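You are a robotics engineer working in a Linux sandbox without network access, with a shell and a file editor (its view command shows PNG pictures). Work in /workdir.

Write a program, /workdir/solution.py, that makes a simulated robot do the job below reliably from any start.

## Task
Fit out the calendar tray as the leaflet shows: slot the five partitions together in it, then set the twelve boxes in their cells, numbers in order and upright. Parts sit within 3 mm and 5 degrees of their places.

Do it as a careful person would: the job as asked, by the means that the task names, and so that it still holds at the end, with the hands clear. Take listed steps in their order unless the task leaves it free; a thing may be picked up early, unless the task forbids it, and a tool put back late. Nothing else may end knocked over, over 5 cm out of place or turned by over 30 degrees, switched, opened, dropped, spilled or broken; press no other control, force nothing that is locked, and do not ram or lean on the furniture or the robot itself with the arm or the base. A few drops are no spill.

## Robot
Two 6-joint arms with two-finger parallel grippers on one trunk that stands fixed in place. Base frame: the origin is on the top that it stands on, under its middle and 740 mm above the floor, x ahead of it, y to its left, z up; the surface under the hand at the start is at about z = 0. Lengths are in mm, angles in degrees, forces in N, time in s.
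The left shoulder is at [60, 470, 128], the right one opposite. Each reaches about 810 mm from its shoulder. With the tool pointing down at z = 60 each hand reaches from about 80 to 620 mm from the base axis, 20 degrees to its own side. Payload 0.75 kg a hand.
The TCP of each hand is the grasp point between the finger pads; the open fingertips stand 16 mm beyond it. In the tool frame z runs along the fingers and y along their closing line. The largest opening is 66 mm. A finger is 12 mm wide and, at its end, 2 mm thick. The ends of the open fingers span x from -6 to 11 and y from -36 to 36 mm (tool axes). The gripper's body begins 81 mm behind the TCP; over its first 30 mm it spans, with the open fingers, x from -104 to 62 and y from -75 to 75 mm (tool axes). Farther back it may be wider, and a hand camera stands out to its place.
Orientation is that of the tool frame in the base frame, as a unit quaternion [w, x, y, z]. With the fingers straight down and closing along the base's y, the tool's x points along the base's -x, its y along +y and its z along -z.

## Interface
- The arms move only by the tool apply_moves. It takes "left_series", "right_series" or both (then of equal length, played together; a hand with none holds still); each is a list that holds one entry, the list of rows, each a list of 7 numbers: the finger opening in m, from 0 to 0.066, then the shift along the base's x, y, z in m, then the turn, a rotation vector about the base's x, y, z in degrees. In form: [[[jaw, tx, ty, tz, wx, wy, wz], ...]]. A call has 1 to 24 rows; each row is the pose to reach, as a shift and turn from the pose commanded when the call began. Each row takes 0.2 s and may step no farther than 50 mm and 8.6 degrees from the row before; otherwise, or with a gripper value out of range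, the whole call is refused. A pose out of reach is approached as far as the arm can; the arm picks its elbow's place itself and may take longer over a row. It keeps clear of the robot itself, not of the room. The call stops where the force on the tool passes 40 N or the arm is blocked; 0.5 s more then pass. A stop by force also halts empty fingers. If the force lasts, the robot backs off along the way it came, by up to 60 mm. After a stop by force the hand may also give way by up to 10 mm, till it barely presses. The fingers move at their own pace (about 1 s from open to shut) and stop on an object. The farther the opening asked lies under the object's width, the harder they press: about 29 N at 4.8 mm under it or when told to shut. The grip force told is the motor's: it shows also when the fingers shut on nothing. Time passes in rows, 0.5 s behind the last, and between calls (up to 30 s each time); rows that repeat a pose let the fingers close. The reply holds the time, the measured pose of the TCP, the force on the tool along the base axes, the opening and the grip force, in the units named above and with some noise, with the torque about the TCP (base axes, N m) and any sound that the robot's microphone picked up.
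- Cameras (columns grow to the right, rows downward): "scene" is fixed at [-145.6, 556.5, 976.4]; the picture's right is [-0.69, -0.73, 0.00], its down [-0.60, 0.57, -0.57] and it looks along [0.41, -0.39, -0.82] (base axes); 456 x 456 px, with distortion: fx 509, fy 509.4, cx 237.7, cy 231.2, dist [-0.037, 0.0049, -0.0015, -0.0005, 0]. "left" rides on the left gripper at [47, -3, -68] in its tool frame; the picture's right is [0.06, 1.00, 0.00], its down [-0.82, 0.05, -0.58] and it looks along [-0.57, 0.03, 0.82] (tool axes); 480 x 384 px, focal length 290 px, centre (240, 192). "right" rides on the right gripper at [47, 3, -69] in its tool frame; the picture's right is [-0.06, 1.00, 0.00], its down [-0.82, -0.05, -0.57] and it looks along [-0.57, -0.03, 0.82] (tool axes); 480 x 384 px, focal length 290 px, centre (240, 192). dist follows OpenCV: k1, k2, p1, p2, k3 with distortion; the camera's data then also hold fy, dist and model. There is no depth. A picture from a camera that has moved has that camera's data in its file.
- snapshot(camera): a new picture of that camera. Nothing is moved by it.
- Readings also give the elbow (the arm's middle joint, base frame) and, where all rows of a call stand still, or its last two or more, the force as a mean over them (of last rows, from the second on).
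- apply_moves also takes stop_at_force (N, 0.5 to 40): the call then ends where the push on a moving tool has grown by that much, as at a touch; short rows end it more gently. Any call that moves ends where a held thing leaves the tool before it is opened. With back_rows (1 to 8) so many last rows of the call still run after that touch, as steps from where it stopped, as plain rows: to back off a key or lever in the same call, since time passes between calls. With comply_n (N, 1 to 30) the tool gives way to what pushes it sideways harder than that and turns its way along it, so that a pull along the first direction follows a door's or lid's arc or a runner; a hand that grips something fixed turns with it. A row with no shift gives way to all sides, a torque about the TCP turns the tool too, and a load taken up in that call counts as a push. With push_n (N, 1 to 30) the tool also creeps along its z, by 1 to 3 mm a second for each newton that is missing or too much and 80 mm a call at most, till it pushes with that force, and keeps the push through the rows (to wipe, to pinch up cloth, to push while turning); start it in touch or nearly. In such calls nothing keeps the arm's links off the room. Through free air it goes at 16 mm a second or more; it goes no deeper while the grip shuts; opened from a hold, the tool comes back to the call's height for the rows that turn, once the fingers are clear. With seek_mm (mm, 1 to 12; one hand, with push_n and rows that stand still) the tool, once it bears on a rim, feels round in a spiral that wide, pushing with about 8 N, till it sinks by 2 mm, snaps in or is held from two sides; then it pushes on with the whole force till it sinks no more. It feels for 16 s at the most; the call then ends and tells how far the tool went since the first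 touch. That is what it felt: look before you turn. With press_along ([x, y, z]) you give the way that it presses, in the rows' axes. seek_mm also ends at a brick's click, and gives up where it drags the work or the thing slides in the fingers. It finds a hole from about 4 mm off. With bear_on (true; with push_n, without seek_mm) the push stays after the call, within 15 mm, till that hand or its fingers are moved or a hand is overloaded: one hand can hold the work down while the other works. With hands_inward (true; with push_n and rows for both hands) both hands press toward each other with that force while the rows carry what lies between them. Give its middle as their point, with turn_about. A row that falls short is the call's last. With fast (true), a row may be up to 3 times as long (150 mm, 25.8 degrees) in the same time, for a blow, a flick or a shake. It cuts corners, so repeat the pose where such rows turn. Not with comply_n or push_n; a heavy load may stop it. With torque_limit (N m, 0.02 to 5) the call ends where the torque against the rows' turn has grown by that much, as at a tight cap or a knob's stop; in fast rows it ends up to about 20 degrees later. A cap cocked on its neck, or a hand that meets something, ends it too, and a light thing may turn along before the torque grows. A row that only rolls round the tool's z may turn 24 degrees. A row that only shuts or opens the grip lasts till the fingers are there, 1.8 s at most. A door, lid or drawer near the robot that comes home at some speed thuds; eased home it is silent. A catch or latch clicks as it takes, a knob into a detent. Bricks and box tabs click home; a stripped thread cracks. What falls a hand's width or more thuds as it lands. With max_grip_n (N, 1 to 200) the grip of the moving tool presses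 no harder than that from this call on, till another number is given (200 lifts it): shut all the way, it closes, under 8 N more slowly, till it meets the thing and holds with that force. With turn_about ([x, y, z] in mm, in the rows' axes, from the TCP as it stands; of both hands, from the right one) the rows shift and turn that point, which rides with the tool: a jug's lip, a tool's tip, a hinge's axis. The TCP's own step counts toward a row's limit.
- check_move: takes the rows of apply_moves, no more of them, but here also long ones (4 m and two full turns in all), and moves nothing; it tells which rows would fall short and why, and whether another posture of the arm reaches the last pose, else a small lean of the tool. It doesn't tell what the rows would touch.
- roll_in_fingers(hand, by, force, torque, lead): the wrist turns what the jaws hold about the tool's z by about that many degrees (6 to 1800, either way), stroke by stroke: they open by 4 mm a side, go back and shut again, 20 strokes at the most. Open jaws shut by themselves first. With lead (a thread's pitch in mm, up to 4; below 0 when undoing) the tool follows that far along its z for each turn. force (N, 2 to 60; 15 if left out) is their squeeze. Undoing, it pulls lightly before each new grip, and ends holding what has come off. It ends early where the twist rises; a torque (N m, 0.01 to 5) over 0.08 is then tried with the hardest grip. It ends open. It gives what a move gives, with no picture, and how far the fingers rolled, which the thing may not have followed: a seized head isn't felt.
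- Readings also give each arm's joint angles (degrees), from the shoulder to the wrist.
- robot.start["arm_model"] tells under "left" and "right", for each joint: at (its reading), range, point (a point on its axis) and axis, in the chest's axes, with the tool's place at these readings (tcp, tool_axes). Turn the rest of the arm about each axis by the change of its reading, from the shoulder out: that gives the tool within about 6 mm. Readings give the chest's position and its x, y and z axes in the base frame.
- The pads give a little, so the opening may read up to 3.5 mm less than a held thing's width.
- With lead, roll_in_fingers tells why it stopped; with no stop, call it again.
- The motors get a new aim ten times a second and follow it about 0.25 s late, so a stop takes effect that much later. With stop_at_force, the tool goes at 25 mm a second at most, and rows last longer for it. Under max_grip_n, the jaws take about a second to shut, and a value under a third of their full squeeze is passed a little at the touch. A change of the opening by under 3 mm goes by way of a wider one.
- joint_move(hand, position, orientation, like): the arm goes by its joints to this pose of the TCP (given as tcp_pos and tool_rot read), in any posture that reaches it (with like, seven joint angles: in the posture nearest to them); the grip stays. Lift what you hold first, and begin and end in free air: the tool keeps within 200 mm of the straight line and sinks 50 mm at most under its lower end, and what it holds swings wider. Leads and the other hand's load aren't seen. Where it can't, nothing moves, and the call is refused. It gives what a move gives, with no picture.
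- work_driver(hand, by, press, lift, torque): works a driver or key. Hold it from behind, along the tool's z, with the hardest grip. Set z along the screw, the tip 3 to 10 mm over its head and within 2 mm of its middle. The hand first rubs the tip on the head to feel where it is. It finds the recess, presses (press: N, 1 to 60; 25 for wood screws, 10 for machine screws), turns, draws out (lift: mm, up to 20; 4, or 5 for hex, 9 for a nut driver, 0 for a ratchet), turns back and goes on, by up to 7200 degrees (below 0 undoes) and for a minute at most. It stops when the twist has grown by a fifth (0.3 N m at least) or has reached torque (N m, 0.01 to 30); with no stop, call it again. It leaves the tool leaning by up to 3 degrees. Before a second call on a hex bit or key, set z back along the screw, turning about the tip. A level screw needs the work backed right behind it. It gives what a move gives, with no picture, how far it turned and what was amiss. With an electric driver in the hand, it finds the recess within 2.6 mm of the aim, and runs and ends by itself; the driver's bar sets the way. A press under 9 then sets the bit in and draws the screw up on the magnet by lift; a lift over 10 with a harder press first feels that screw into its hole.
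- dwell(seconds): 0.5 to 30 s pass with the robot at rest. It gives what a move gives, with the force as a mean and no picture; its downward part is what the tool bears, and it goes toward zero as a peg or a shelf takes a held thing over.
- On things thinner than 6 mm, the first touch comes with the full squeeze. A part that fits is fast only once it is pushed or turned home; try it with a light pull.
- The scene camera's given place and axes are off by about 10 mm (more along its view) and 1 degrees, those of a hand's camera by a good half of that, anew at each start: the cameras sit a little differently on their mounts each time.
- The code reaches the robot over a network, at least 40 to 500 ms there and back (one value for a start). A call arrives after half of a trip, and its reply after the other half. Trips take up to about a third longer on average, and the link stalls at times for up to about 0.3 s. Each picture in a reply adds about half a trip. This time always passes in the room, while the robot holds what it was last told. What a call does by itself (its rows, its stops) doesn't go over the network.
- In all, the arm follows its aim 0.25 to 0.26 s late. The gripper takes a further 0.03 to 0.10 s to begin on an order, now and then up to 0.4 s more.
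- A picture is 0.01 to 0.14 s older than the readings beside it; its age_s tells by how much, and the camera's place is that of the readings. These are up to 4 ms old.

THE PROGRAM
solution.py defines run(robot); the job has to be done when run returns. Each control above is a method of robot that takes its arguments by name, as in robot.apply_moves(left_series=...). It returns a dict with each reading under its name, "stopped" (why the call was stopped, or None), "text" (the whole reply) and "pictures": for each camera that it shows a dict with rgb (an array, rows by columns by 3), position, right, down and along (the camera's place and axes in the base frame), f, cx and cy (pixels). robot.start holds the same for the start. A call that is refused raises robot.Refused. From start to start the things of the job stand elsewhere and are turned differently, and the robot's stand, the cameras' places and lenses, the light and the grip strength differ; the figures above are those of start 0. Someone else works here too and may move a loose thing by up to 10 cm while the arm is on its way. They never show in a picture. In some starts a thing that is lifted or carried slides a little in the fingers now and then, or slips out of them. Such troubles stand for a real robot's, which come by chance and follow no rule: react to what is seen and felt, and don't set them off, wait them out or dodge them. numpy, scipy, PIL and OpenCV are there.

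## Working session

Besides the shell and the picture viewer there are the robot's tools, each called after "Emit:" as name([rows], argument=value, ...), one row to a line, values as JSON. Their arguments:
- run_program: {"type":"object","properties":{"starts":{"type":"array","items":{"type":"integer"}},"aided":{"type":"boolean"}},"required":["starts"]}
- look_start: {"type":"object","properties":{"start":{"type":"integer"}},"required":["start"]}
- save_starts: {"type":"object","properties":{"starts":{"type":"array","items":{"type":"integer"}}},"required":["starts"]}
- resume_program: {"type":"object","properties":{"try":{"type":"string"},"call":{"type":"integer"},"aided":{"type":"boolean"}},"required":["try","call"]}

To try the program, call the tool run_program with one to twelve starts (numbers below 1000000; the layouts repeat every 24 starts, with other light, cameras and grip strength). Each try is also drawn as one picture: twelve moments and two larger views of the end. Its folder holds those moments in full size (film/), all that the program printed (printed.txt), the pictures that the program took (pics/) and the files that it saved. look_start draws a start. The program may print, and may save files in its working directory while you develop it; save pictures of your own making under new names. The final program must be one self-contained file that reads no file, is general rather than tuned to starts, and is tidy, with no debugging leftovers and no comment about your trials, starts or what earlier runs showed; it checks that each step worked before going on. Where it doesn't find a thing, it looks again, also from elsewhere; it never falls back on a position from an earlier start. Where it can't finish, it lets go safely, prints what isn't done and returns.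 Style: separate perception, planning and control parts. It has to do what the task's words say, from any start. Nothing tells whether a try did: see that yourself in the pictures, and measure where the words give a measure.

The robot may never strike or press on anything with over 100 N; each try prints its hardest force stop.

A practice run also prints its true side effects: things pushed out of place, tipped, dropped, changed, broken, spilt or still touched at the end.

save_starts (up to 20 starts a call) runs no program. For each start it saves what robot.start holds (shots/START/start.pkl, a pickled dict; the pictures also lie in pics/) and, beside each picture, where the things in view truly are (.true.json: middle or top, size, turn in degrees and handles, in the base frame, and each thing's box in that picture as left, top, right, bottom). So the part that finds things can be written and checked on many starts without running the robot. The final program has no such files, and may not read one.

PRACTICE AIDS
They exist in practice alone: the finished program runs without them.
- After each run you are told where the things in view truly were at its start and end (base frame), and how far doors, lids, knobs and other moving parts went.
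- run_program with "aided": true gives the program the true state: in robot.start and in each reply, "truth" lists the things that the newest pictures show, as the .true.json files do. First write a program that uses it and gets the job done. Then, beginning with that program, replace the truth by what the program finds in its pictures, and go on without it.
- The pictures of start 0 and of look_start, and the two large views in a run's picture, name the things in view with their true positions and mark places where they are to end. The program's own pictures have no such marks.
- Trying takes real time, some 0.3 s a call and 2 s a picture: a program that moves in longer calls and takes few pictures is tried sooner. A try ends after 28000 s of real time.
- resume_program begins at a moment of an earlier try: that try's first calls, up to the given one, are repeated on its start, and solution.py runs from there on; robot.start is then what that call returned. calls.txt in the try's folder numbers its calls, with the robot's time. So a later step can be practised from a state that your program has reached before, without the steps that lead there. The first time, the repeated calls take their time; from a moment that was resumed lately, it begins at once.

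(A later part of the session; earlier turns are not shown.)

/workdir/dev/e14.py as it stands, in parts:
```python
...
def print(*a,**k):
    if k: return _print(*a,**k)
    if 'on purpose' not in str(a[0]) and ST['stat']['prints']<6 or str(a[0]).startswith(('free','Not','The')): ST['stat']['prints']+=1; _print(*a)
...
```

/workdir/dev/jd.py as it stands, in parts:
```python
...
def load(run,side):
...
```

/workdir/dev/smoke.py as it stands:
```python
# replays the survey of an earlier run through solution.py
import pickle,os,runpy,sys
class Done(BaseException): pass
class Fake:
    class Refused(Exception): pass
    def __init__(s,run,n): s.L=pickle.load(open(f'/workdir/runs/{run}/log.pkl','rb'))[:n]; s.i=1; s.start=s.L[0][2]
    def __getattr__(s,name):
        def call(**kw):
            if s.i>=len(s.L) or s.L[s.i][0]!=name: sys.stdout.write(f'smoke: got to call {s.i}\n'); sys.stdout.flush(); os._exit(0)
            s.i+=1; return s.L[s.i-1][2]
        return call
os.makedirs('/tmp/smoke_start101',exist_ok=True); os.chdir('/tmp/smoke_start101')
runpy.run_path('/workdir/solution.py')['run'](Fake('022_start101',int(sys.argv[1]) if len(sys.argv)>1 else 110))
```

Emit:
run_program(starts=[312,313,314,315,316,317,318,319,320,321,322,323], aided=true)

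```text
start 312: the program ran to its end; ended at 1506 s after 725 calls; force stops 0; side effects: none; picture: runs/035_start312/film.png
truly, at the start (base frame, mm): long partition middle [440.0, 395.0, 21.0], turned -102.0 degrees; long partition middle [475.0, 388.0, 21.0], turned -102.0 degrees; short partition middle [402.0, -223.0, 21.0], turned -87.0 degrees; short partition middle [437.0, -220.0, 21.0], turned -87.0 degrees; short partition middle [473.0, -218.0, 21.0], turned -87.0 degrees; number one box middle [474.0, -67.0, 26.0], turned 38.0 degrees; number two box middle [245.0, 292.0, 26.0], turned 142.0 degrees; number three box middle [511.0, -353.0, 26.0], turned 52.0 degrees; number four box middle [226.0, -267.0, 26.0], turned 1.0 degrees; number five box middle [161.0, 117.0, 26.0], turned 85.0 degrees; number six box middle [302.0, -155.0, 26.0], turned -115.0 degrees; number seven box middle [461.0, 219.0, 26.0], turned 120.0 degrees; number eight box middle [485.0, 26.0, 26.0], turned 174.0 degrees; number nine box middle [131.0, -87.0, 26.0], turned -97.0 degrees; number ten box middle [232.0, 442.0, 26.0], turned -118.0 degrees; number eleven box middle [370.0, -355.0, 26.0], turned 74.0 degrees
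truly, at the end (base frame, mm): long partition middle [348.0, 71.0, 26.0], turned 90.0 degrees; long partition middle [301.0, 71.0, 26.0], turned 90.0 degrees; short partition middle [324.0, 130.0, 26.0], turned -180.0 degrees; short partition middle [324.0, 71.0, 26.0], turned -180.0 degrees; short partition middle [324.0, 12.0, 26.0], turned 180.0 degrees; number one box middle [374.0, 154.0, 36.0], turned -90.0 degrees; number two box middle [374.0, 101.0, 36.0], turned -90.0 degrees; number three box middle [374.0, 41.0, 36.0], turned -90.0 degrees; number four box middle [374.0, -12.0, 36.0], turned -90.0 degrees; number five box middle [324.0, 155.0, 36.0], turned -90.0 degrees; number six box middle [325.0, 100.0, 36.0], turned -90.0 degrees; number seven box middle [324.0, 42.0, 36.0], turned -90.0 degrees; number eight box middle [324.0, -13.0, 36.0], turned -90.0 degrees; number nine box middle [274.0, 155.0, 36.0], turned -90.0 degrees; number ten box middle [275.0, 101.0, 36.0], turned -90.0 degrees; number eleven box middle [275.0, 41.0, 36.0], turned -90.0 degrees
The tray is fitted out.
free 0 calls 725 cpu 59 {'B0+': 12, 'P0+': 5, 'P0-': 2, 'P1-': 2, 'P2+': 2, 'insp6': 1, 'insp7': 1}

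start 313: the program ran to its end; ended at 1381 s after 652 calls; force stops 0; side effects: none; picture: runs/035_start313/film.png
truly, at the start (base frame, mm): long partition middle [372.0, 277.0, 21.0], turned -95.0 degrees; long partition middle [407.0, 274.0, 21.0], turned -95.0 degrees; short partition middle [401.0, -309.0, 21.0], turned -102.0 degrees; short partition middle [436.0, -317.0, 21.0], turned -102.0 degrees; short partition middle [471.0, -324.0, 21.0], turned -102.0 degrees; number one box middle [289.0, -364.0, 26.0], turned -82.0 degrees; number two box middle [99.0, 35.0, 26.0], turned -128.0 degrees; number three box middle [165.0, -345.0, 26.0], turned -122.0 degrees; number four box middle [307.0, -220.0, 26.0], turned -74.0 degrees; number five box middle [111.0, -52.0, 26.0], turned 57.0 degrees; number six box middle [174.0, -214.0, 26.0], turned 80.0 degrees; number seven box middle [158.0, 216.0, 26.0], turned -47.0 degrees; number eight box middle [204.0, 302.0, 26.0], turned 75.0 degrees; number nine box middle [454.0, -462.0, 26.0], turned -109.0 degrees; number ten box middle [297.0, 448.0, 26.0], turned 6.0 degrees; number eleven box middle [283.0, -447.0, 26.0], turned 110.0 degrees
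truly, at the end (base frame, mm): long partition middle [348.0, -30.0, 26.0], turned 90.0 degrees; long partition middle [301.0, -30.0, 26.0], turned 90.0 degrees; short partition middle [324.0, -30.0, 26.0], turned 180.0 degrees; short partition middle [324.0, 29.0, 26.0], turned 180.0 degrees; short partition middle [324.0, -90.0, 26.0], turned -180.0 degrees; number one box middle [374.0, 53.0, 36.0], turned -90.0 degrees; number two box middle [374.0, -1.0, 36.0], turned -90.0 degrees; number three box middle [375.0, -60.0, 36.0], turned -90.0 degrees; number four box middle [373.0, -115.0, 36.0], turned -90.0 degrees; number five box middle [325.0, 53.0, 36.0], turned -90.0 degrees; number six box middle [324.0, -1.0, 36.0], turned -90.0 degrees; number seven box middle [325.0, -59.0, 36.0], turned -90.0 degrees; number eight box middle [324.0, -114.0, 36.0], turned -90.0 degrees; number nine box middle [274.0, 53.0, 36.0], turned -91.0 degrees; number ten box middle [275.0, 0.0, 36.0], turned -90.0 degrees; number eleven box middle [274.0, -60.0, 36.0], turned -90.0 degrees
box 9: it isn't where it was
The tray is fitted out.
free 0 calls 652 cpu 61 {'B0+': 12, 'P0+': 4, 'P0-': 1, 'P1-': 1, 'P2+': 1, 'insp7': 2, 'notthere': 1, 'unconfirmed': 1, 'unsure': 1}

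start 314: the program ran to its end; ended at 1185 s after 624 calls; force stops 0; side effects: none; picture: runs/035_start314/film.png
truly, at the start (base frame, mm): long partition middle [353.0, 231.0, 21.0], turned -62.0 degrees; long partition middle [385.0, 248.0, 21.0], turned -62.0 degrees; short partition middle [364.0, -303.0, 21.0], turned -85.0 degrees; short partition middle [399.0, -301.0, 21.0], turned -85.0 degrees; short partition middle [435.0, -298.0, 21.0], turned -85.0 degrees; number one box middle [97.0, -86.0, 26.0], turned -90.0 degrees; number two box middle [187.0, 146.0, 26.0], turned 155.0 degrees; number three box middle [114.0, -234.0, 26.0], turned -147.0 degrees; number four box middle [522.0, -344.0, 26.0], turned 2.0 degrees; number five box middle [522.0, 243.0, 26.0], turned 6.0 degrees; number six box middle [384.0, -445.0, 26.0], turned -74.0 degrees; number seven box middle [334.0, 448.0, 26.0], turned 115.0 degrees; number eight box middle [133.0, 51.0, 26.0], turned -126.0 degrees; number nine box middle [475.0, -166.0, 26.0], turned 49.0 degrees; number ten box middle [206.0, 396.0, 26.0], turned 179.0 degrees; number eleven box middle [198.0, -224.0, 26.0], turned -104.0 degrees
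truly, at the end (base frame, mm): long partition middle [348.0, -30.0, 26.0], turned 90.0 degrees; long partition middle [301.0, -30.0, 26.0], turned 90.0 degrees; short partition middle [325.0, -89.0, 26.0], turned 180.0 degrees; short partition middle [325.0, -29.0, 26.0], turned 180.0 degrees; short partition middle [325.0, 29.0, 26.0], turned 180.0 degrees; number one box middle [375.0, 53.0, 36.0], turned -90.0 degrees; number two box middle [375.0, 0.0, 36.0], turned -90.0 degrees; number three box middle [375.0, -59.0, 36.0], turned -90.0 degrees; number four box middle [374.0, -113.0, 36.0], turned -90.0 degrees; number five box middle [326.0, 54.0, 36.0], turned -90.0 degrees; number six box middle [325.0, 0.0, 36.0], turned -90.0 degrees; number seven box middle [324.0, -59.0, 36.0], turned -90.0 degrees; number eight box middle [325.0, -113.0, 36.0], turned -89.0 degrees; number nine box middle [276.0, 54.0, 36.0], turned -90.0 degrees; number ten box middle [276.0, 0.0, 36.0], turned -90.0 degrees; number eleven box middle [274.0, -60.0, 36.0], turned -90.0 degrees
The tray is fitted out.
free 0 calls 624 cpu 59 {'B0+': 12, 'P0+': 3, 'P0-': 2, 'P1+': 1, 'P1-': 1, 'P2+': 1, 'insp6': 1, 'insp8': 1}

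start 315: the program ran to its end; ended at 1444 s after 720 calls; force stops 0; side effects: none; picture: runs/035_start315/film.png
truly, at the start (base frame, mm): long partition middle [441.0, 343.0, 21.0], turned -92.0 degrees; long partition middle [477.0, 342.0, 21.0], turned -92.0 degrees; short partition middle [414.0, -216.0, 21.0], turned -77.0 degrees; short partition middle [449.0, -208.0, 21.0], turned -77.0 degrees; short partition middle [484.0, -201.0, 21.0], turned -77.0 degrees; number one box middle [171.0, -229.0, 26.0], turned 44.0 degrees; number two box middle [196.0, 235.0, 26.0], turned -81.0 degrees; number three box middle [125.0, -346.0, 26.0], turned 91.0 degrees; number four box middle [133.0, 6.0, 26.0], turned -178.0 degrees; number five box middle [304.0, 284.0, 26.0], turned 75.0 degrees; number six box middle [304.0, -200.0, 26.0], turned 84.0 degrees; number seven box middle [197.0, 548.0, 26.0], turned -46.0 degrees; number eight box middle [220.0, 381.0, 26.0], turned -20.0 degrees; number nine box middle [447.0, -46.0, 26.0], turned -178.0 degrees; number ten box middle [364.0, 497.0, 26.0], turned -82.0 degrees; number eleven box middle [289.0, -347.0, 26.0], turned 96.0 degrees
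truly, at the end (base frame, mm): long partition middle [301.0, 69.0, 26.0], turned 90.0 degrees; long partition middle [348.0, 69.0, 26.0], turned 90.0 degrees; short partition middle [324.0, 128.0, 26.0], turned 180.0 degrees; short partition middle [324.0, 69.0, 26.0], turned -180.0 degrees; short partition middle [324.0, 10.0, 26.0], turned 180.0 degrees; number one box middle [374.0, 153.0, 36.0], turned -90.0 degrees; number two box middle [374.0, 98.0, 36.0], turned -90.0 degrees; number three box middle [375.0, 39.0, 36.0], turned -90.0 degrees; number four box middle [374.0, -15.0, 36.0], turned -90.0 degrees; number five box middle [324.0, 153.0, 36.0], turned -90.0 degrees; number six box middle [325.0, 99.0, 36.0], turned -90.0 degrees; number seven box middle [325.0, 40.0, 36.0], turned -90.0 degrees; number eight box middle [324.0, -15.0, 36.0], turned -90.0 degrees; number nine box middle [274.0, 152.0, 36.0], turned -90.0 degrees; number ten box middle [275.0, 98.0, 36.0], turned -90.0 degrees; number eleven box middle [275.0, 39.0, 36.0], turned -90.0 degrees
The tray is fitted out.
free 0 calls 720 cpu 63 {'B0+': 12, 'P0+': 6, 'P0-': 1, 'P1-': 1, 'P2+': 1, 'insp6': 1, 'insp7': 1}

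start 316: the program ran to its end; ended at 1289 s after 662 calls; force stops 0; side effects: none; picture: runs/035_start316/film.png
truly, at the start (base frame, mm): long partition middle [411.0, 349.0, 21.0], turned -105.0 degrees; long partition middle [446.0, 339.0, 21.0], turned -105.0 degrees; short partition middle [447.0, -281.0, 21.0], turned -98.0 degrees; short partition middle [482.0, -287.0, 21.0], turned -98.0 degrees; short partition middle [518.0, -292.0, 21.0], turned -98.0 degrees; number one box middle [57.0, -327.0, 26.0], turned -39.0 degrees; number two box middle [278.0, 232.0, 26.0], turned 176.0 degrees; number three box middle [239.0, -246.0, 26.0], turned -102.0 degrees; number four box middle [259.0, -163.0, 26.0], turned 171.0 degrees; number five box middle [122.0, 53.0, 26.0], turned 140.0 degrees; number six box middle [300.0, -482.0, 26.0], turned 7.0 degrees; number seven box middle [339.0, 524.0, 26.0], turned -4.0 degrees; number eight box middle [181.0, -29.0, 26.0], turned -64.0 degrees; number nine box middle [107.0, -137.0, 26.0], turned 9.0 degrees; number ten box middle [212.0, 311.0, 26.0], turned -97.0 degrees; number eleven box middle [428.0, -415.0, 26.0], turned 81.0 degrees
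truly, at the end (base frame, mm): long partition middle [347.0, 20.0, 26.0], turned 90.0 degrees; long partition middle [301.0, 20.0, 26.0], turned 90.0 degrees; short partition middle [324.0, 79.0, 26.0], turned 180.0 degrees; short partition middle [324.0, 20.0, 26.0], turned -180.0 degrees; short partition middle [324.0, -39.0, 26.0], turned -180.0 degrees; number one box middle [374.0, 102.0, 36.0], turned -90.0 degrees; number two box middle [374.0, 50.0, 36.0], turned -90.0 degrees; number three box middle [375.0, -9.0, 36.0], turned -90.0 degrees; number four box middle [374.0, -64.0, 36.0], turned -90.0 degrees; number five box middle [324.0, 103.0, 36.0], turned -90.0 degrees; number six box middle [324.0, 50.0, 36.0], turned -90.0 degrees; number seven box middle [324.0, -9.0, 36.0], turned -90.0 degrees; number eight box middle [323.0, -63.0, 36.0], turned -90.0 degrees; number nine box middle [275.0, 103.0, 36.0], turned -90.0 degrees; number ten box middle [275.0, 49.0, 36.0], turned -90.0 degrees; number eleven box middle [274.0, -9.0, 36.0], turned -90.0 degrees
The tray is fitted out.
free 0 calls 662 cpu 59 {'B0+': 12, 'P0+': 5, 'P0-': 1, 'P1+': 1, 'insp7': 1, 'insp8': 1}

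start 317: the program ran to its end; ended at 1334 s after 674 calls; force stops 0; side effects: none; picture: runs/035_start317/film.png
truly, at the start (base frame, mm): long partition middle [448.0, 406.0, 21.0], turned -78.0 degrees; long partition middle [483.0, 413.0, 21.0], turned -78.0 degrees; short partition middle [421.0, -214.0, 21.0], turned -97.0 degrees; short partition middle [457.0, -219.0, 21.0], turned -97.0 degrees; short partition middle [492.0, -223.0, 21.0], turned -97.0 degrees; number one box middle [261.0, -116.0, 26.0], turned 89.0 degrees; number two box middle [84.0, 286.0, 26.0], turned -88.0 degrees; number three box middle [52.0, -302.0, 26.0], turned 74.0 degrees; number four box middle [613.0, -195.0, 26.0], turned 102.0 degrees; number five box middle [462.0, 252.0, 26.0], turned 105.0 degrees; number six box middle [344.0, -397.0, 26.0], turned 115.0 degrees; number seven box middle [96.0, 189.0, 26.0], turned 178.0 degrees; number eight box middle [481.0, 51.0, 26.0], turned 39.0 degrees; number nine box middle [127.0, 51.0, 26.0], turned -48.0 degrees; number ten box middle [330.0, 417.0, 26.0], turned -73.0 degrees; number eleven box middle [302.0, -208.0, 26.0], turned 27.0 degrees
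truly, at the end (base frame, mm): long partition middle [301.0, 70.0, 26.0], turned 90.0 degrees; long partition middle [348.0, 70.0, 26.0], turned 90.0 degrees; short partition middle [324.0, 130.0, 26.0], turned -180.0 degrees; short partition middle [324.0, 70.0, 26.0], turned -180.0 degrees; short partition middle [324.0, 11.0, 26.0], turned 180.0 degrees; number one box middle [375.0, 154.0, 36.0], turned -90.0 degrees; number two box middle [374.0, 100.0, 36.0], turned -90.0 degrees; number three box middle [374.0, 41.0, 36.0], turned -90.0 degrees; number four box middle [374.0, -13.0, 36.0], turned -90.0 degrees; number five box middle [324.0, 153.0, 36.0], turned -90.0 degrees; number six box middle [325.0, 101.0, 36.0], turned -90.0 degrees; number seven box middle [324.0, 41.0, 36.0], turned -90.0 degrees; number eight box middle [325.0, -13.0, 36.0], turned -90.0 degrees; number nine box middle [275.0, 154.0, 36.0], turned -90.0 degrees; number ten box middle [275.0, 100.0, 36.0], turned -90.0 degrees; number eleven box middle [274.0, 40.0, 36.0], turned -90.0 degrees
box 11: it isn't where it was
The tray is fitted out.
free 0 calls 674 cpu 61 {'B0+': 12, 'P0+': 7, 'insp6': 1, 'insp7': 1, 'notthere': 1, 'unconfirmed': 1}

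start 318: the program ran to its end; ended at 1316 s after 660 calls; force stops 0; side effects: none; picture: runs/035_start318/film.png
truly, at the start (base frame, mm): long partition middle [451.0, 283.0, 21.0], turned -89.0 degrees; long partition middle [487.0, 283.0, 21.0], turned -89.0 degrees; short partition middle [344.0, -293.0, 21.0], turned -82.0 degrees; short partition middle [379.0, -288.0, 21.0], turned -82.0 degrees; short partition middle [415.0, -283.0, 21.0], turned -82.0 degrees; number one box middle [253.0, -298.0, 26.0], turned -99.0 degrees; number two box middle [235.0, 285.0, 26.0], turned 169.0 degrees; number three box middle [480.0, -79.0, 26.0], turned 34.0 degrees; number four box middle [141.0, -284.0, 26.0], turned -101.0 degrees; number six box middle [350.0, -420.0, 26.0], turned -147.0 degrees; number seven box middle [293.0, 421.0, 26.0], turned 114.0 degrees; number eight box middle [275.0, 166.0, 26.0], turned -80.0 degrees; number nine box middle [233.0, -474.0, 26.0], turned 179.0 degrees; number ten box middle [144.0, 32.0, 26.0], turned -176.0 degrees; number eleven box middle [127.0, -112.0, 26.0], turned 31.0 degrees; number twelve box middle [380.0, 429.0, 26.0], turned -123.0 degrees
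truly, at the end (base frame, mm): long partition middle [301.0, -30.0, 26.0], turned 90.0 degrees; long partition middle [348.0, -30.0, 26.0], turned 90.0 degrees; short partition middle [324.0, -89.0, 26.0], turned 180.0 degrees; short partition middle [324.0, -30.0, 26.0], turned 180.0 degrees; short partition middle [324.0, 29.0, 26.0], turned 180.0 degrees; number one box middle [375.0, 54.0, 36.0], turned -91.0 degrees; number two box middle [375.0, -1.0, 36.0], turned -90.0 degrees; number three box middle [375.0, -60.0, 36.0], turned -90.0 degrees; number four box middle [374.0, -113.0, 36.0], turned -90.0 degrees; number five box middle [325.0, 55.0, 36.0], turned -90.0 degrees; number six box middle [323.0, 0.0, 36.0], turned -90.0 degrees; number seven box middle [324.0, -59.0, 36.0], turned -89.0 degrees; number eight box middle [323.0, -113.0, 36.0], turned -90.0 degrees; number nine box middle [275.0, 53.0, 36.0], turned -90.0 degrees; number ten box middle [275.0, -1.0, 36.0], turned -90.0 degrees; number eleven box middle [275.0, -59.0, 36.0], turned -90.0 degrees
box 3: it isn't where it was
The tray is fitted out.
free 0 calls 660 cpu 59 {'B0+': 12, 'P0+': 4, 'P0-': 1, 'P1+': 1, 'insp6': 1, 'insp8': 1, 'notthere': 1, 'unconfirmed': 1}

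start 319: the program ran to its end; ended at 1488 s after 715 calls; force stops 0; side effects: none; picture: runs/035_start319/film.png
truly, at the start (base frame, mm): long partition middle [447.0, 310.0, 21.0], turned -90.0 degrees; long partition middle [483.0, 310.0, 21.0], turned -90.0 degrees; short partition middle [413.0, -269.0, 21.0], turned -90.0 degrees; short partition middle [449.0, -269.0, 21.0], turned -90.0 degrees; short partition middle [485.0, -269.0, 21.0], turned -90.0 degrees; number one box middle [254.0, -230.0, 26.0], turned -3.0 degrees; number two box middle [269.0, 506.0, 26.0], turned 87.0 degrees; number three box middle [130.0, -233.0, 26.0], turned 18.0 degrees; number four box middle [148.0, 5.0, 26.0], turned 142.0 degrees; number five box middle [354.0, 241.0, 26.0], turned 77.0 degrees; number six box middle [408.0, -406.0, 26.0], turned 67.0 degrees; number seven box middle [170.0, 122.0, 26.0], turned 42.0 degrees; number eight box middle [475.0, 20.0, 26.0], turned 105.0 degrees; number nine box middle [329.0, -220.0, 26.0], turned -78.0 degrees; number ten box middle [372.0, 472.0, 26.0], turned -19.0 degrees; number eleven box middle [245.0, -341.0, 26.0], turned -48.0 degrees
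truly, at the end (base frame, mm): long partition middle [301.0, 21.0, 26.0], turned 90.0 degrees; long partition middle [348.0, 21.0, 26.0], turned 90.0 degrees; short partition middle [324.0, 80.0, 26.0], turned -180.0 degrees; short partition middle [324.0, 21.0, 26.0], turned 180.0 degrees; short partition middle [324.0, -38.0, 26.0], turned -180.0 degrees; number one box middle [374.0, 104.0, 36.0], turned -90.0 degrees; number two box middle [375.0, 50.0, 36.0], turned -90.0 degrees; number three box middle [375.0, -9.0, 36.0], turned -90.0 degrees; number four box middle [374.0, -63.0, 36.0], turned -90.0 degrees; number five box middle [324.0, 104.0, 36.0], turned -90.0 degrees; number six box middle [324.0, 50.0, 36.0], turned -90.0 degrees; number seven box middle [324.0, -9.0, 36.0], turned -90.0 degrees; number eight box middle [325.0, -63.0, 36.0], turned -90.0 degrees; number nine box middle [274.0, 104.0, 36.0], turned -90.0 degrees; number ten box middle [275.0, 50.0, 36.0], turned -90.0 degrees; number eleven box middle [275.0, -9.0, 36.0], turned -90.0 degrees
The tray is fitted out.
free 0 calls 715 cpu 63 {'B0+': 11, 'B0-': 1, 'B1+': 1, 'P0+': 5, 'P0-': 1, 'P1+': 1, 'insp7': 2}

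start 320: the program ran to its end; ended at 1384 s after 628 calls; force stops 0; side effects: none; picture: runs/035_start320/film.png
truly, at the start (base frame, mm): long partition middle [478.0, 289.0, 21.0], turned -93.0 degrees; long partition middle [514.0, 287.0, 21.0], turned -93.0 degrees; short partition middle [420.0, -283.0, 21.0], turned -94.0 degrees; short partition middle [456.0, -285.0, 21.0], turned -94.0 degrees; short partition middle [491.0, -288.0, 21.0], turned -94.0 degrees; number one box middle [469.0, -67.0, 26.0], turned -19.0 degrees; number two box middle [210.0, 282.0, 26.0], turned -35.0 degrees; number three box middle [281.0, -458.0, 26.0], turned 16.0 degrees; number four box middle [323.0, -292.0, 26.0], turned 50.0 degrees; number five box middle [157.0, -2.0, 26.0], turned -1.0 degrees; number six box middle [406.0, -471.0, 26.0], turned -107.0 degrees; number seven box middle [89.0, 105.0, 26.0], turned -19.0 degrees; number eight box middle [470.0, 51.0, 26.0], turned 86.0 degrees; number nine box middle [186.0, -205.0, 26.0], turned -106.0 degrees; number ten box middle [385.0, 436.0, 26.0], turned -33.0 degrees; number eleven box middle [630.0, -287.0, 26.0], turned -167.0 degrees
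truly, at the end (base frame, mm): long partition middle [302.0, -30.0, 26.0], turned 90.0 degrees; long partition middle [349.0, -31.0, 26.0], turned 90.0 degrees; short partition middle [325.0, 29.0, 26.0], turned 180.0 degrees; short partition middle [325.0, -30.0, 26.0], turned 180.0 degrees; short partition middle [325.0, -90.0, 26.0], turned 180.0 degrees; number one box middle [375.0, 53.0, 36.0], turned -90.0 degrees; number two box middle [376.0, -2.0, 36.0], turned -90.0 degrees; number three box middle [375.0, -60.0, 36.0], turned -90.0 degrees; number four box middle [375.0, -115.0, 36.0], turned -90.0 degrees; number five box middle [325.0, 53.0, 36.0], turned -90.0 degrees; number six box middle [326.0, -1.0, 36.0], turned -90.0 degrees; number seven box middle [325.0, -60.0, 36.0], turned -91.0 degrees; number eight box middle [326.0, -114.0, 36.0], turned -90.0 degrees; number nine box middle [276.0, 53.0, 36.0], turned -90.0 degrees; number ten box middle [276.0, -1.0, 36.0], turned -90.0 degrees; number eleven box middle [276.0, -60.0, 36.0], turned -91.0 degrees
box 1: it isn't where it was
The tray is fitted out.
free 0 calls 628 cpu 60 {'B0+': 12, 'P0+': 5, 'insp11': 1, 'insp9': 1, 'notthere': 1, 'unconfirmed': 1}

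start 321: the program ran to its end; ended at 1357 s after 698 calls; force stops 0; side effects: none; picture: runs/035_start321/film.png
truly, at the start (base frame, mm): long partition middle [438.0, 384.0, 21.0], turned -84.0 degrees; long partition middle [474.0, 388.0, 21.0], turned -84.0 degrees; short partition middle [372.0, -236.0, 21.0], turned -110.0 degrees; short partition middle [406.0, -248.0, 21.0], turned -110.0 degrees; short partition middle [440.0, -261.0, 21.0], turned -110.0 degrees; number one box middle [483.0, 22.0, 26.0], turned 105.0 degrees; number two box middle [314.0, 346.0, 26.0], turned -177.0 degrees; number three box middle [515.0, -374.0, 26.0], turned -176.0 degrees; number four box middle [162.0, -121.0, 26.0], turned 115.0 degrees; number five box middle [192.0, 562.0, 26.0], turned 83.0 degrees; number six box middle [160.0, -317.0, 26.0], turned 24.0 degrees; number seven box middle [251.0, 479.0, 26.0], turned -104.0 degrees; number eight box middle [179.0, 215.0, 26.0], turned -159.0 degrees; number nine box middle [431.0, -416.0, 26.0], turned 51.0 degrees; number ten box middle [361.0, 247.0, 26.0], turned -63.0 degrees; number eleven box middle [237.0, -442.0, 26.0], turned 103.0 degrees
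truly, at the end (base frame, mm): long partition middle [348.0, 70.0, 26.0], turned 90.0 degrees; long partition middle [301.0, 70.0, 26.0], turned 90.0 degrees; short partition middle [324.0, 129.0, 26.0], turned -180.0 degrees; short partition middle [324.0, 70.0, 26.0], turned -180.0 degrees; short partition middle [324.0, 12.0, 26.0], turned -180.0 degrees; number one box middle [374.0, 154.0, 36.0], turned -90.0 degrees; number two box middle [374.0, 100.0, 36.0], turned -90.0 degrees; number three box middle [375.0, 41.0, 36.0], turned -90.0 degrees; number four box middle [374.0, -13.0, 36.0], turned -90.0 degrees; number five box middle [323.0, 154.0, 36.0], turned -90.0 degrees; number six box middle [323.0, 100.0, 36.0], turned -90.0 degrees; number seven box middle [325.0, 41.0, 36.0], turned -90.0 degrees; number eight box middle [324.0, -13.0, 36.0], turned -90.0 degrees; number nine box middle [273.0, 154.0, 36.0], turned -90.0 degrees; number ten box middle [274.0, 99.0, 36.0], turned -90.0 degrees; number eleven box middle [274.0, 41.0, 36.0], turned -90.0 degrees
The tray is fitted out.
free 0 calls 698 cpu 62 {'B0+': 12, 'P0+': 5, 'P0-': 2, 'P1+': 2, 'insp5': 1, 'insp6': 1}

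start 322: the program ran to its end; ended at 1442 s after 607 calls; force stops 0; side effects: none; picture: runs/035_start322/film.png
truly, at the start (base frame, mm): long partition middle [458.0, 244.0, 21.0], turned -102.0 degrees; long partition middle [493.0, 237.0, 21.0], turned -102.0 degrees; short partition middle [427.0, -367.0, 21.0], turned -89.0 degrees; short partition middle [463.0, -366.0, 21.0], turned -89.0 degrees; short partition middle [499.0, -366.0, 21.0], turned -89.0 degrees; number one box middle [136.0, -211.0, 26.0], turned 28.0 degrees; number two box middle [231.0, 152.0, 26.0], turned 61.0 degrees; number three box middle [176.0, -375.0, 26.0], turned 162.0 degrees; number four box middle [202.0, -511.0, 26.0], turned -118.0 degrees; number five box middle [341.0, 152.0, 26.0], turned -155.0 degrees; number six box middle [287.0, -582.0, 26.0], turned -135.0 degrees; number seven box middle [351.0, 344.0, 26.0], turned -17.0 degrees; number eight box middle [163.0, -38.0, 26.0], turned -10.0 degrees; number nine box middle [445.0, -504.0, 26.0], turned 100.0 degrees; number ten box middle [259.0, 309.0, 26.0], turned 91.0 degrees; number eleven box middle [487.0, -586.0, 26.0], turned 68.0 degrees
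truly, at the end (base frame, mm): long partition middle [300.0, -80.0, 26.0], turned 90.0 degrees; long partition middle [347.0, -80.0, 26.0], turned 90.0 degrees; short partition middle [324.0, -80.0, 26.0], turned -180.0 degrees; short partition middle [324.0, -21.0, 26.0], turned 180.0 degrees; short partition middle [324.0, -139.0, 26.0], turned -180.0 degrees; number one box middle [373.0, 3.0, 36.0], turned -90.0 degrees; number two box middle [373.0, -51.0, 36.0], turned -90.0 degrees; number three box middle [373.0, -110.0, 36.0], turned -90.0 degrees; number four box middle [374.0, -164.0, 36.0], turned -90.0 degrees; number five box middle [324.0, 3.0, 36.0], turned -90.0 degrees; number six box middle [323.0, -51.0, 36.0], turned -90.0 degrees; number seven box middle [323.0, -109.0, 36.0], turned -90.0 degrees; number eight box middle [323.0, -164.0, 36.0], turned -90.0 degrees; number nine box middle [273.0, 3.0, 36.0], turned -90.0 degrees; number ten box middle [274.0, -51.0, 36.0], turned -90.0 degrees; number eleven box middle [273.0, -111.0, 36.0], turned -90.0 degrees
The tray is fitted out.
free 0 calls 607 cpu 59 {'B0+': 12, 'P0+': 5, 'insp6': 2}

start 323: the program ran to its end; ended at 1349 s after 630 calls; force stops 0; side effects: none; picture: runs/035_start323/film.png
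truly, at the start (base frame, mm): long partition middle [466.0, 241.0, 21.0], turned -90.0 degrees; long partition middle [502.0, 241.0, 21.0], turned -90.0 degrees; short partition middle [358.0, -346.0, 21.0], turned -64.0 degrees; short partition middle [391.0, -330.0, 21.0], turned -64.0 degrees; short partition middle [423.0, -315.0, 21.0], turned -64.0 degrees; number one box middle [211.0, -415.0, 26.0], turned -52.0 degrees; number two box middle [228.0, 414.0, 26.0], turned -47.0 degrees; number three box middle [487.0, -510.0, 26.0], turned -89.0 degrees; number four box middle [463.0, -159.0, 26.0], turned -174.0 degrees; number five box middle [334.0, 138.0, 26.0], turned 85.0 degrees; number six box middle [172.0, -327.0, 26.0], turned 87.0 degrees; number seven box middle [473.0, -28.0, 26.0], turned -157.0 degrees; number eight box middle [351.0, 231.0, 26.0], turned -101.0 degrees; number nine box middle [133.0, -40.0, 26.0], turned -102.0 degrees; number ten box middle [255.0, 234.0, 26.0], turned -32.0 degrees; number eleven box middle [409.0, -511.0, 26.0], turned 88.0 degrees
truly, at the end (base frame, mm): long partition middle [301.0, -80.0, 26.0], turned 90.0 degrees; long partition middle [347.0, -80.0, 26.0], turned 90.0 degrees; short partition middle [324.0, -139.0, 26.0], turned 180.0 degrees; short partition middle [324.0, -79.0, 26.0], turned 180.0 degrees; short partition middle [324.0, -21.0, 26.0], turned 180.0 degrees; number one box middle [374.0, 3.0, 36.0], turned -90.0 degrees; number two box middle [373.0, -50.0, 36.0], turned -90.0 degrees; number three box middle [374.0, -110.0, 36.0], turned -90.0 degrees; number four box middle [374.0, -164.0, 36.0], turned -90.0 degrees; number five box middle [325.0, 4.0, 36.0], turned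 -90.0 degrees; number six box middle [324.0, -50.0, 36.0], turned -90.0 degrees; number seven box middle [324.0, -110.0, 36.0], turned -90.0 degrees; number eight box middle [324.0, -164.0, 36.0], turned -90.0 degrees; number nine box middle [275.0, 4.0, 36.0], turned -90.0 degrees; number ten box middle [275.0, -50.0, 36.0], turned -90.0 degrees; number eleven box middle [274.0, -108.0, 36.0], turned -91.0 degrees
The tray is fitted out.
free 0 calls 630 cpu 59 {'B0+': 12, 'P0+': 5, 'insp14': 1, 'insp6': 1, 'pressb': 1}
```

```bash
cd /workdir && ls src && for s in 313 317 318 320; do echo "-- $s"; grep -B1 -A6 "CONFIRM FAILED" runs/035_start$s/dev.txt | grep -v " at \[" | cut -c1-170; done; python - <<'EOF'
import pickle,glob,numpy as np
for f in sorted(glob.glob('/workdir/runs/035*/log.pkl')):
    L=pickle.load(open(f,'rb'))
    F=[(max(np.linalg.norm(r[s+'_force']) for s in ('left','right')),i) for i,(n,k,r) in enumerate(L) if 'left_force' in r]
    t=[x for n,k,r in L[-40:] for x in (r.get('truth') or []) if 'twelve' in x['name']]
    print(f[-16:-8],'Fmax',[(round(a),i) for a,i in sorted(F)[-3:]],'box12',(np.round(t[-1]['centre']).tolist(),t[-1].get('yaw'),t[-1].get('tilt')) if t else None)
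EOF
```

```text
a_math.py
b_models.py
c_fit.py
d_find.py
d_strays.py
e_calibration.py
e_world.py
f_kinematics.py
g_planning.py
h_control.py
i_job.py
-- 313
  [521] refine box 9 False [0. 0. 0. 0. 0. 0.]
  [521] CONFIRM FAILED box 9
[521] TROUBLE box 9 it isn't where it was
  [523] update: gone ['box 9'] new [('box 9', 478, -536, -107, 1.0)]
  [523] recognise box 9 -> box 9 False [0. 0. 0. 0. 0. 0.]
  [525] recognise box 9 -> box 9 True [-0.33 -0.17 -0.29  0.35 -0.11  0.02]
-- 317
  [603] refine box 11 False [0. 0. 0. 0. 0. 0.]
  [603] CONFIRM FAILED box 11
[603] TROUBLE box 11 it isn't where it was
  [605] update: gone ['box 11'] new [('box 11', 348, -169, 27, 1.0)]
  [605] recognise box 11 -> box 11 False [0. 0. 0. 0. 0. 0.]
  [607] recognise box 11 -> box 11 True [ 0.01 -0.23  0.63 -0.31 -0.44 -0.15]
-- 318
  [298] refine box 3 False [0. 0. 0. 0. 0. 0.]
  [298] CONFIRM FAILED box 3
[298] TROUBLE box 3 it isn't where it was
  [301] update: gone ['box 3'] new [('box 3', 476, 17, 34, 0.93)]
  [301] recognise box 3 -> box 3 False [0. 0. 0. 0. 0. 0.]
-- 320
  [230] refine box 1 False [0. 0. 0. 0. 0. 0.]
  [230] CONFIRM FAILED box 1
[230] TROUBLE box 1 it isn't where it was
  [232] update: gone ['box 1'] new [('box 1', 485, -10, -21, 0.94)]
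  [232] recognise box 1 -> box 1 False [0. 0. 0. 0. 0. 0.]
  [234] recognise box 1 -> box 1 True [ 0.19 -0.29 -0.3  -0.22 -0.5  -0.17]
start312 Fmax [(15, 578), (15, 294), (15, 183)] box12 None
start313 Fmax [(16, 599), (16, 415), (18, 414)] box12 None
start314 Fmax [(12, 515), (13, 142), (13, 30)] box12 None
start315 Fmax [(15, 698), (15, 180), (16, 43)] box12 None
start316 Fmax [(13, 43), (14, 192), (14, 41)] box12 None
start317 Fmax [(14, 115), (14, 106), (16, 511)] box12 ([273.0, -13.0, 94.0], -91.0, 8)
start318 Fmax [(15, 498), (16, 299), (16, 300)] box12 ([274.0, -113.0, 36.0], -90.0, 0)
start319 Fmax [(15, 693), (16, 497), (19, 496)] box12 None
start320 Fmax [(14, 184), (14, 283), (16, 286)] box12 None
start321 Fmax [(14, 312), (14, 664), (15, 144)] box12 ([482.0, 159.0, 26.0], 74.0, 0)
start322 Fmax [(15, 603), (16, 212), (18, 32)] box12 None
start323 Fmax [(16, 571), (17, 33), (18, 32)] box12 ([274.0, -163.0, 36.0], -90.0, 0)
```

```bash
cd /workdir && for s in 312 313 314 315; do echo "-- $s"; grep -E "^== .*partition|INSERT FAILED|follow" runs/035_start$s/dev.txt | grep -B1 -E "INSERT FAILED" | grep -v "^--" | sed -E 's/follow [0-9.]+ \[[^]]*\]//' | cut -c1-150; done
```

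```text
-- 312
  [101]  slid [-0.71  0.02 -0.22 -0.49 -0.44 -0.51] rel [-1.37 -1.18 25.5  -0.36 -2.96 -0.84]
  [102] INSERT FAILED it has caught on an edge
  [114]  slid [-0.31 -0.01  0.07 -0.52 -0.87 -0.34] rel [-1.04 -1.24 24.64 -0.24 -3.3  -0.84]
  [115] INSERT FAILED it has caught on an edge
  [259]  slid [ 0.04  0.2   0.56  0.46 -0.58  0.52] rel [-0.14  1.11 26.22 -0.41 -3.9   0.93]
  [260] INSERT FAILED it has caught on an edge
  [272]  slid [ 0.01  0.12  0.64  0.   -0.31  0.51] rel [-0.11  1.72 26.67 -0.51 -3.64  1.11]
  [273] INSERT FAILED it has caught on an edge
-- 313
  [211]  slid [ 0.24  0.02 -0.    0.08 -1.01 -0.15] rel [ 0.27 -0.58 23.71  0.07 -4.26 -0.22]
  [212] INSERT FAILED it has caught on an edge
  [223]  slid [-0.55  0.01  0.02  0.01 -0.18 -0.11] rel [-0.35 -0.43 24.25  0.12 -3.63 -0.12]
  [224] INSERT FAILED it has caught on an edge
-- 314
  [70]  slid [ 0.32 -0.03  0.02 -0.11 -0.98 -0.23] rel [ 0.15 -0.21 23.98 -0.19 -3.16  0.1 ]
  [71] INSERT FAILED it has caught on an edge
  [83]  slid [ 0.92 -0.06  0.12 -0.14 -2.92 -0.61] rel [ 0.98 -1.23 21.95 -0.12 -5.3  -0.69]
  [84] INSERT FAILED it has caught on an edge
  [128]  slid [ 0.09 -0.26  0.1  -0.75 -0.34 -0.65] rel [-0.07 -1.64 26.81 -0.6  -2.72 -0.91]
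  [129] INSERT FAILED it has caught on an edge
-- 315
  [235]  slid [-0.3  -0.09  0.69 -0.07 -0.87 -0.01] rel [-0.59 -0.21 24.   -0.12 -3.93 -0.1 ]
  [236] INSERT FAILED it has caught on an edge
  [247]  slid [ 0.27 -0.04  0.24 -0.06 -0.82  0.04] rel [-0.12  0.59 23.77 -0.36 -4.22  0.16]
  [248] INSERT FAILED it has caught on an edge
```

```bash
cd /workdir && cat src/*.py > solution.py && python dev/smoke.py && cp solution.py /tmp/solution_final.py && wc -l solution.py && awk 'length>120' solution.py | wc -l; grep -n -i "truth\|open(\|pickle\|say(\|debug\|trial \|start [0-9]" solution.py; grep -n "#" solution.py | grep -v "# ====" | cut -c1-140; grep -n "print(" solution.py
```

```text
smoke: got to call 110
2185 solution.py
0
1098:            trial = fit_part(view, Part(part.kind, part.pose), self.others(part), leeway)
1334:    trial = way(np.linspace(0, 1, 7))
19:# Poses: 4 x 4 matrices, lengths in mm, angles in degrees
115:# The kit as the leaflet shows it, and the hand, as sets of convex solids
118:# Each material's log brightness, red against blue, and green against both.
122:SHADE = np.array([-0.9, 0.25, 0.05])  # What an upright face gains where only the table lights it.
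125:# The tray's frame lies on the table under its middle: x along the rows, y toward the first row.
252:# What goes where in the tray's frame, in the leaflet's order.
259:# Perception: fitting solid models to the edges in pictures
594:# Perception: finding the fingers, the tray and the parts
832:# Perception: finding a box that has fallen, however it lies
914:# Perception: where the hands truly are
999:# Perception: what is known of the table
1190:# Planning: the arms' kinematics
1270:# Planning: grips, routes and viewpoints
1588:# Control
1764:# The job
1767:# Poses (x, y, z, yaw, lean) of the right hand.
1785:    # ---- Getting about and looking
1928:    # ---- Handling
2102:    # ---- The steps
2151:            print(f"{name}: {trouble}")
2177:        print(f"Not done: {', '.join(missing)}." if missing else "The tray is fitted out.")
```

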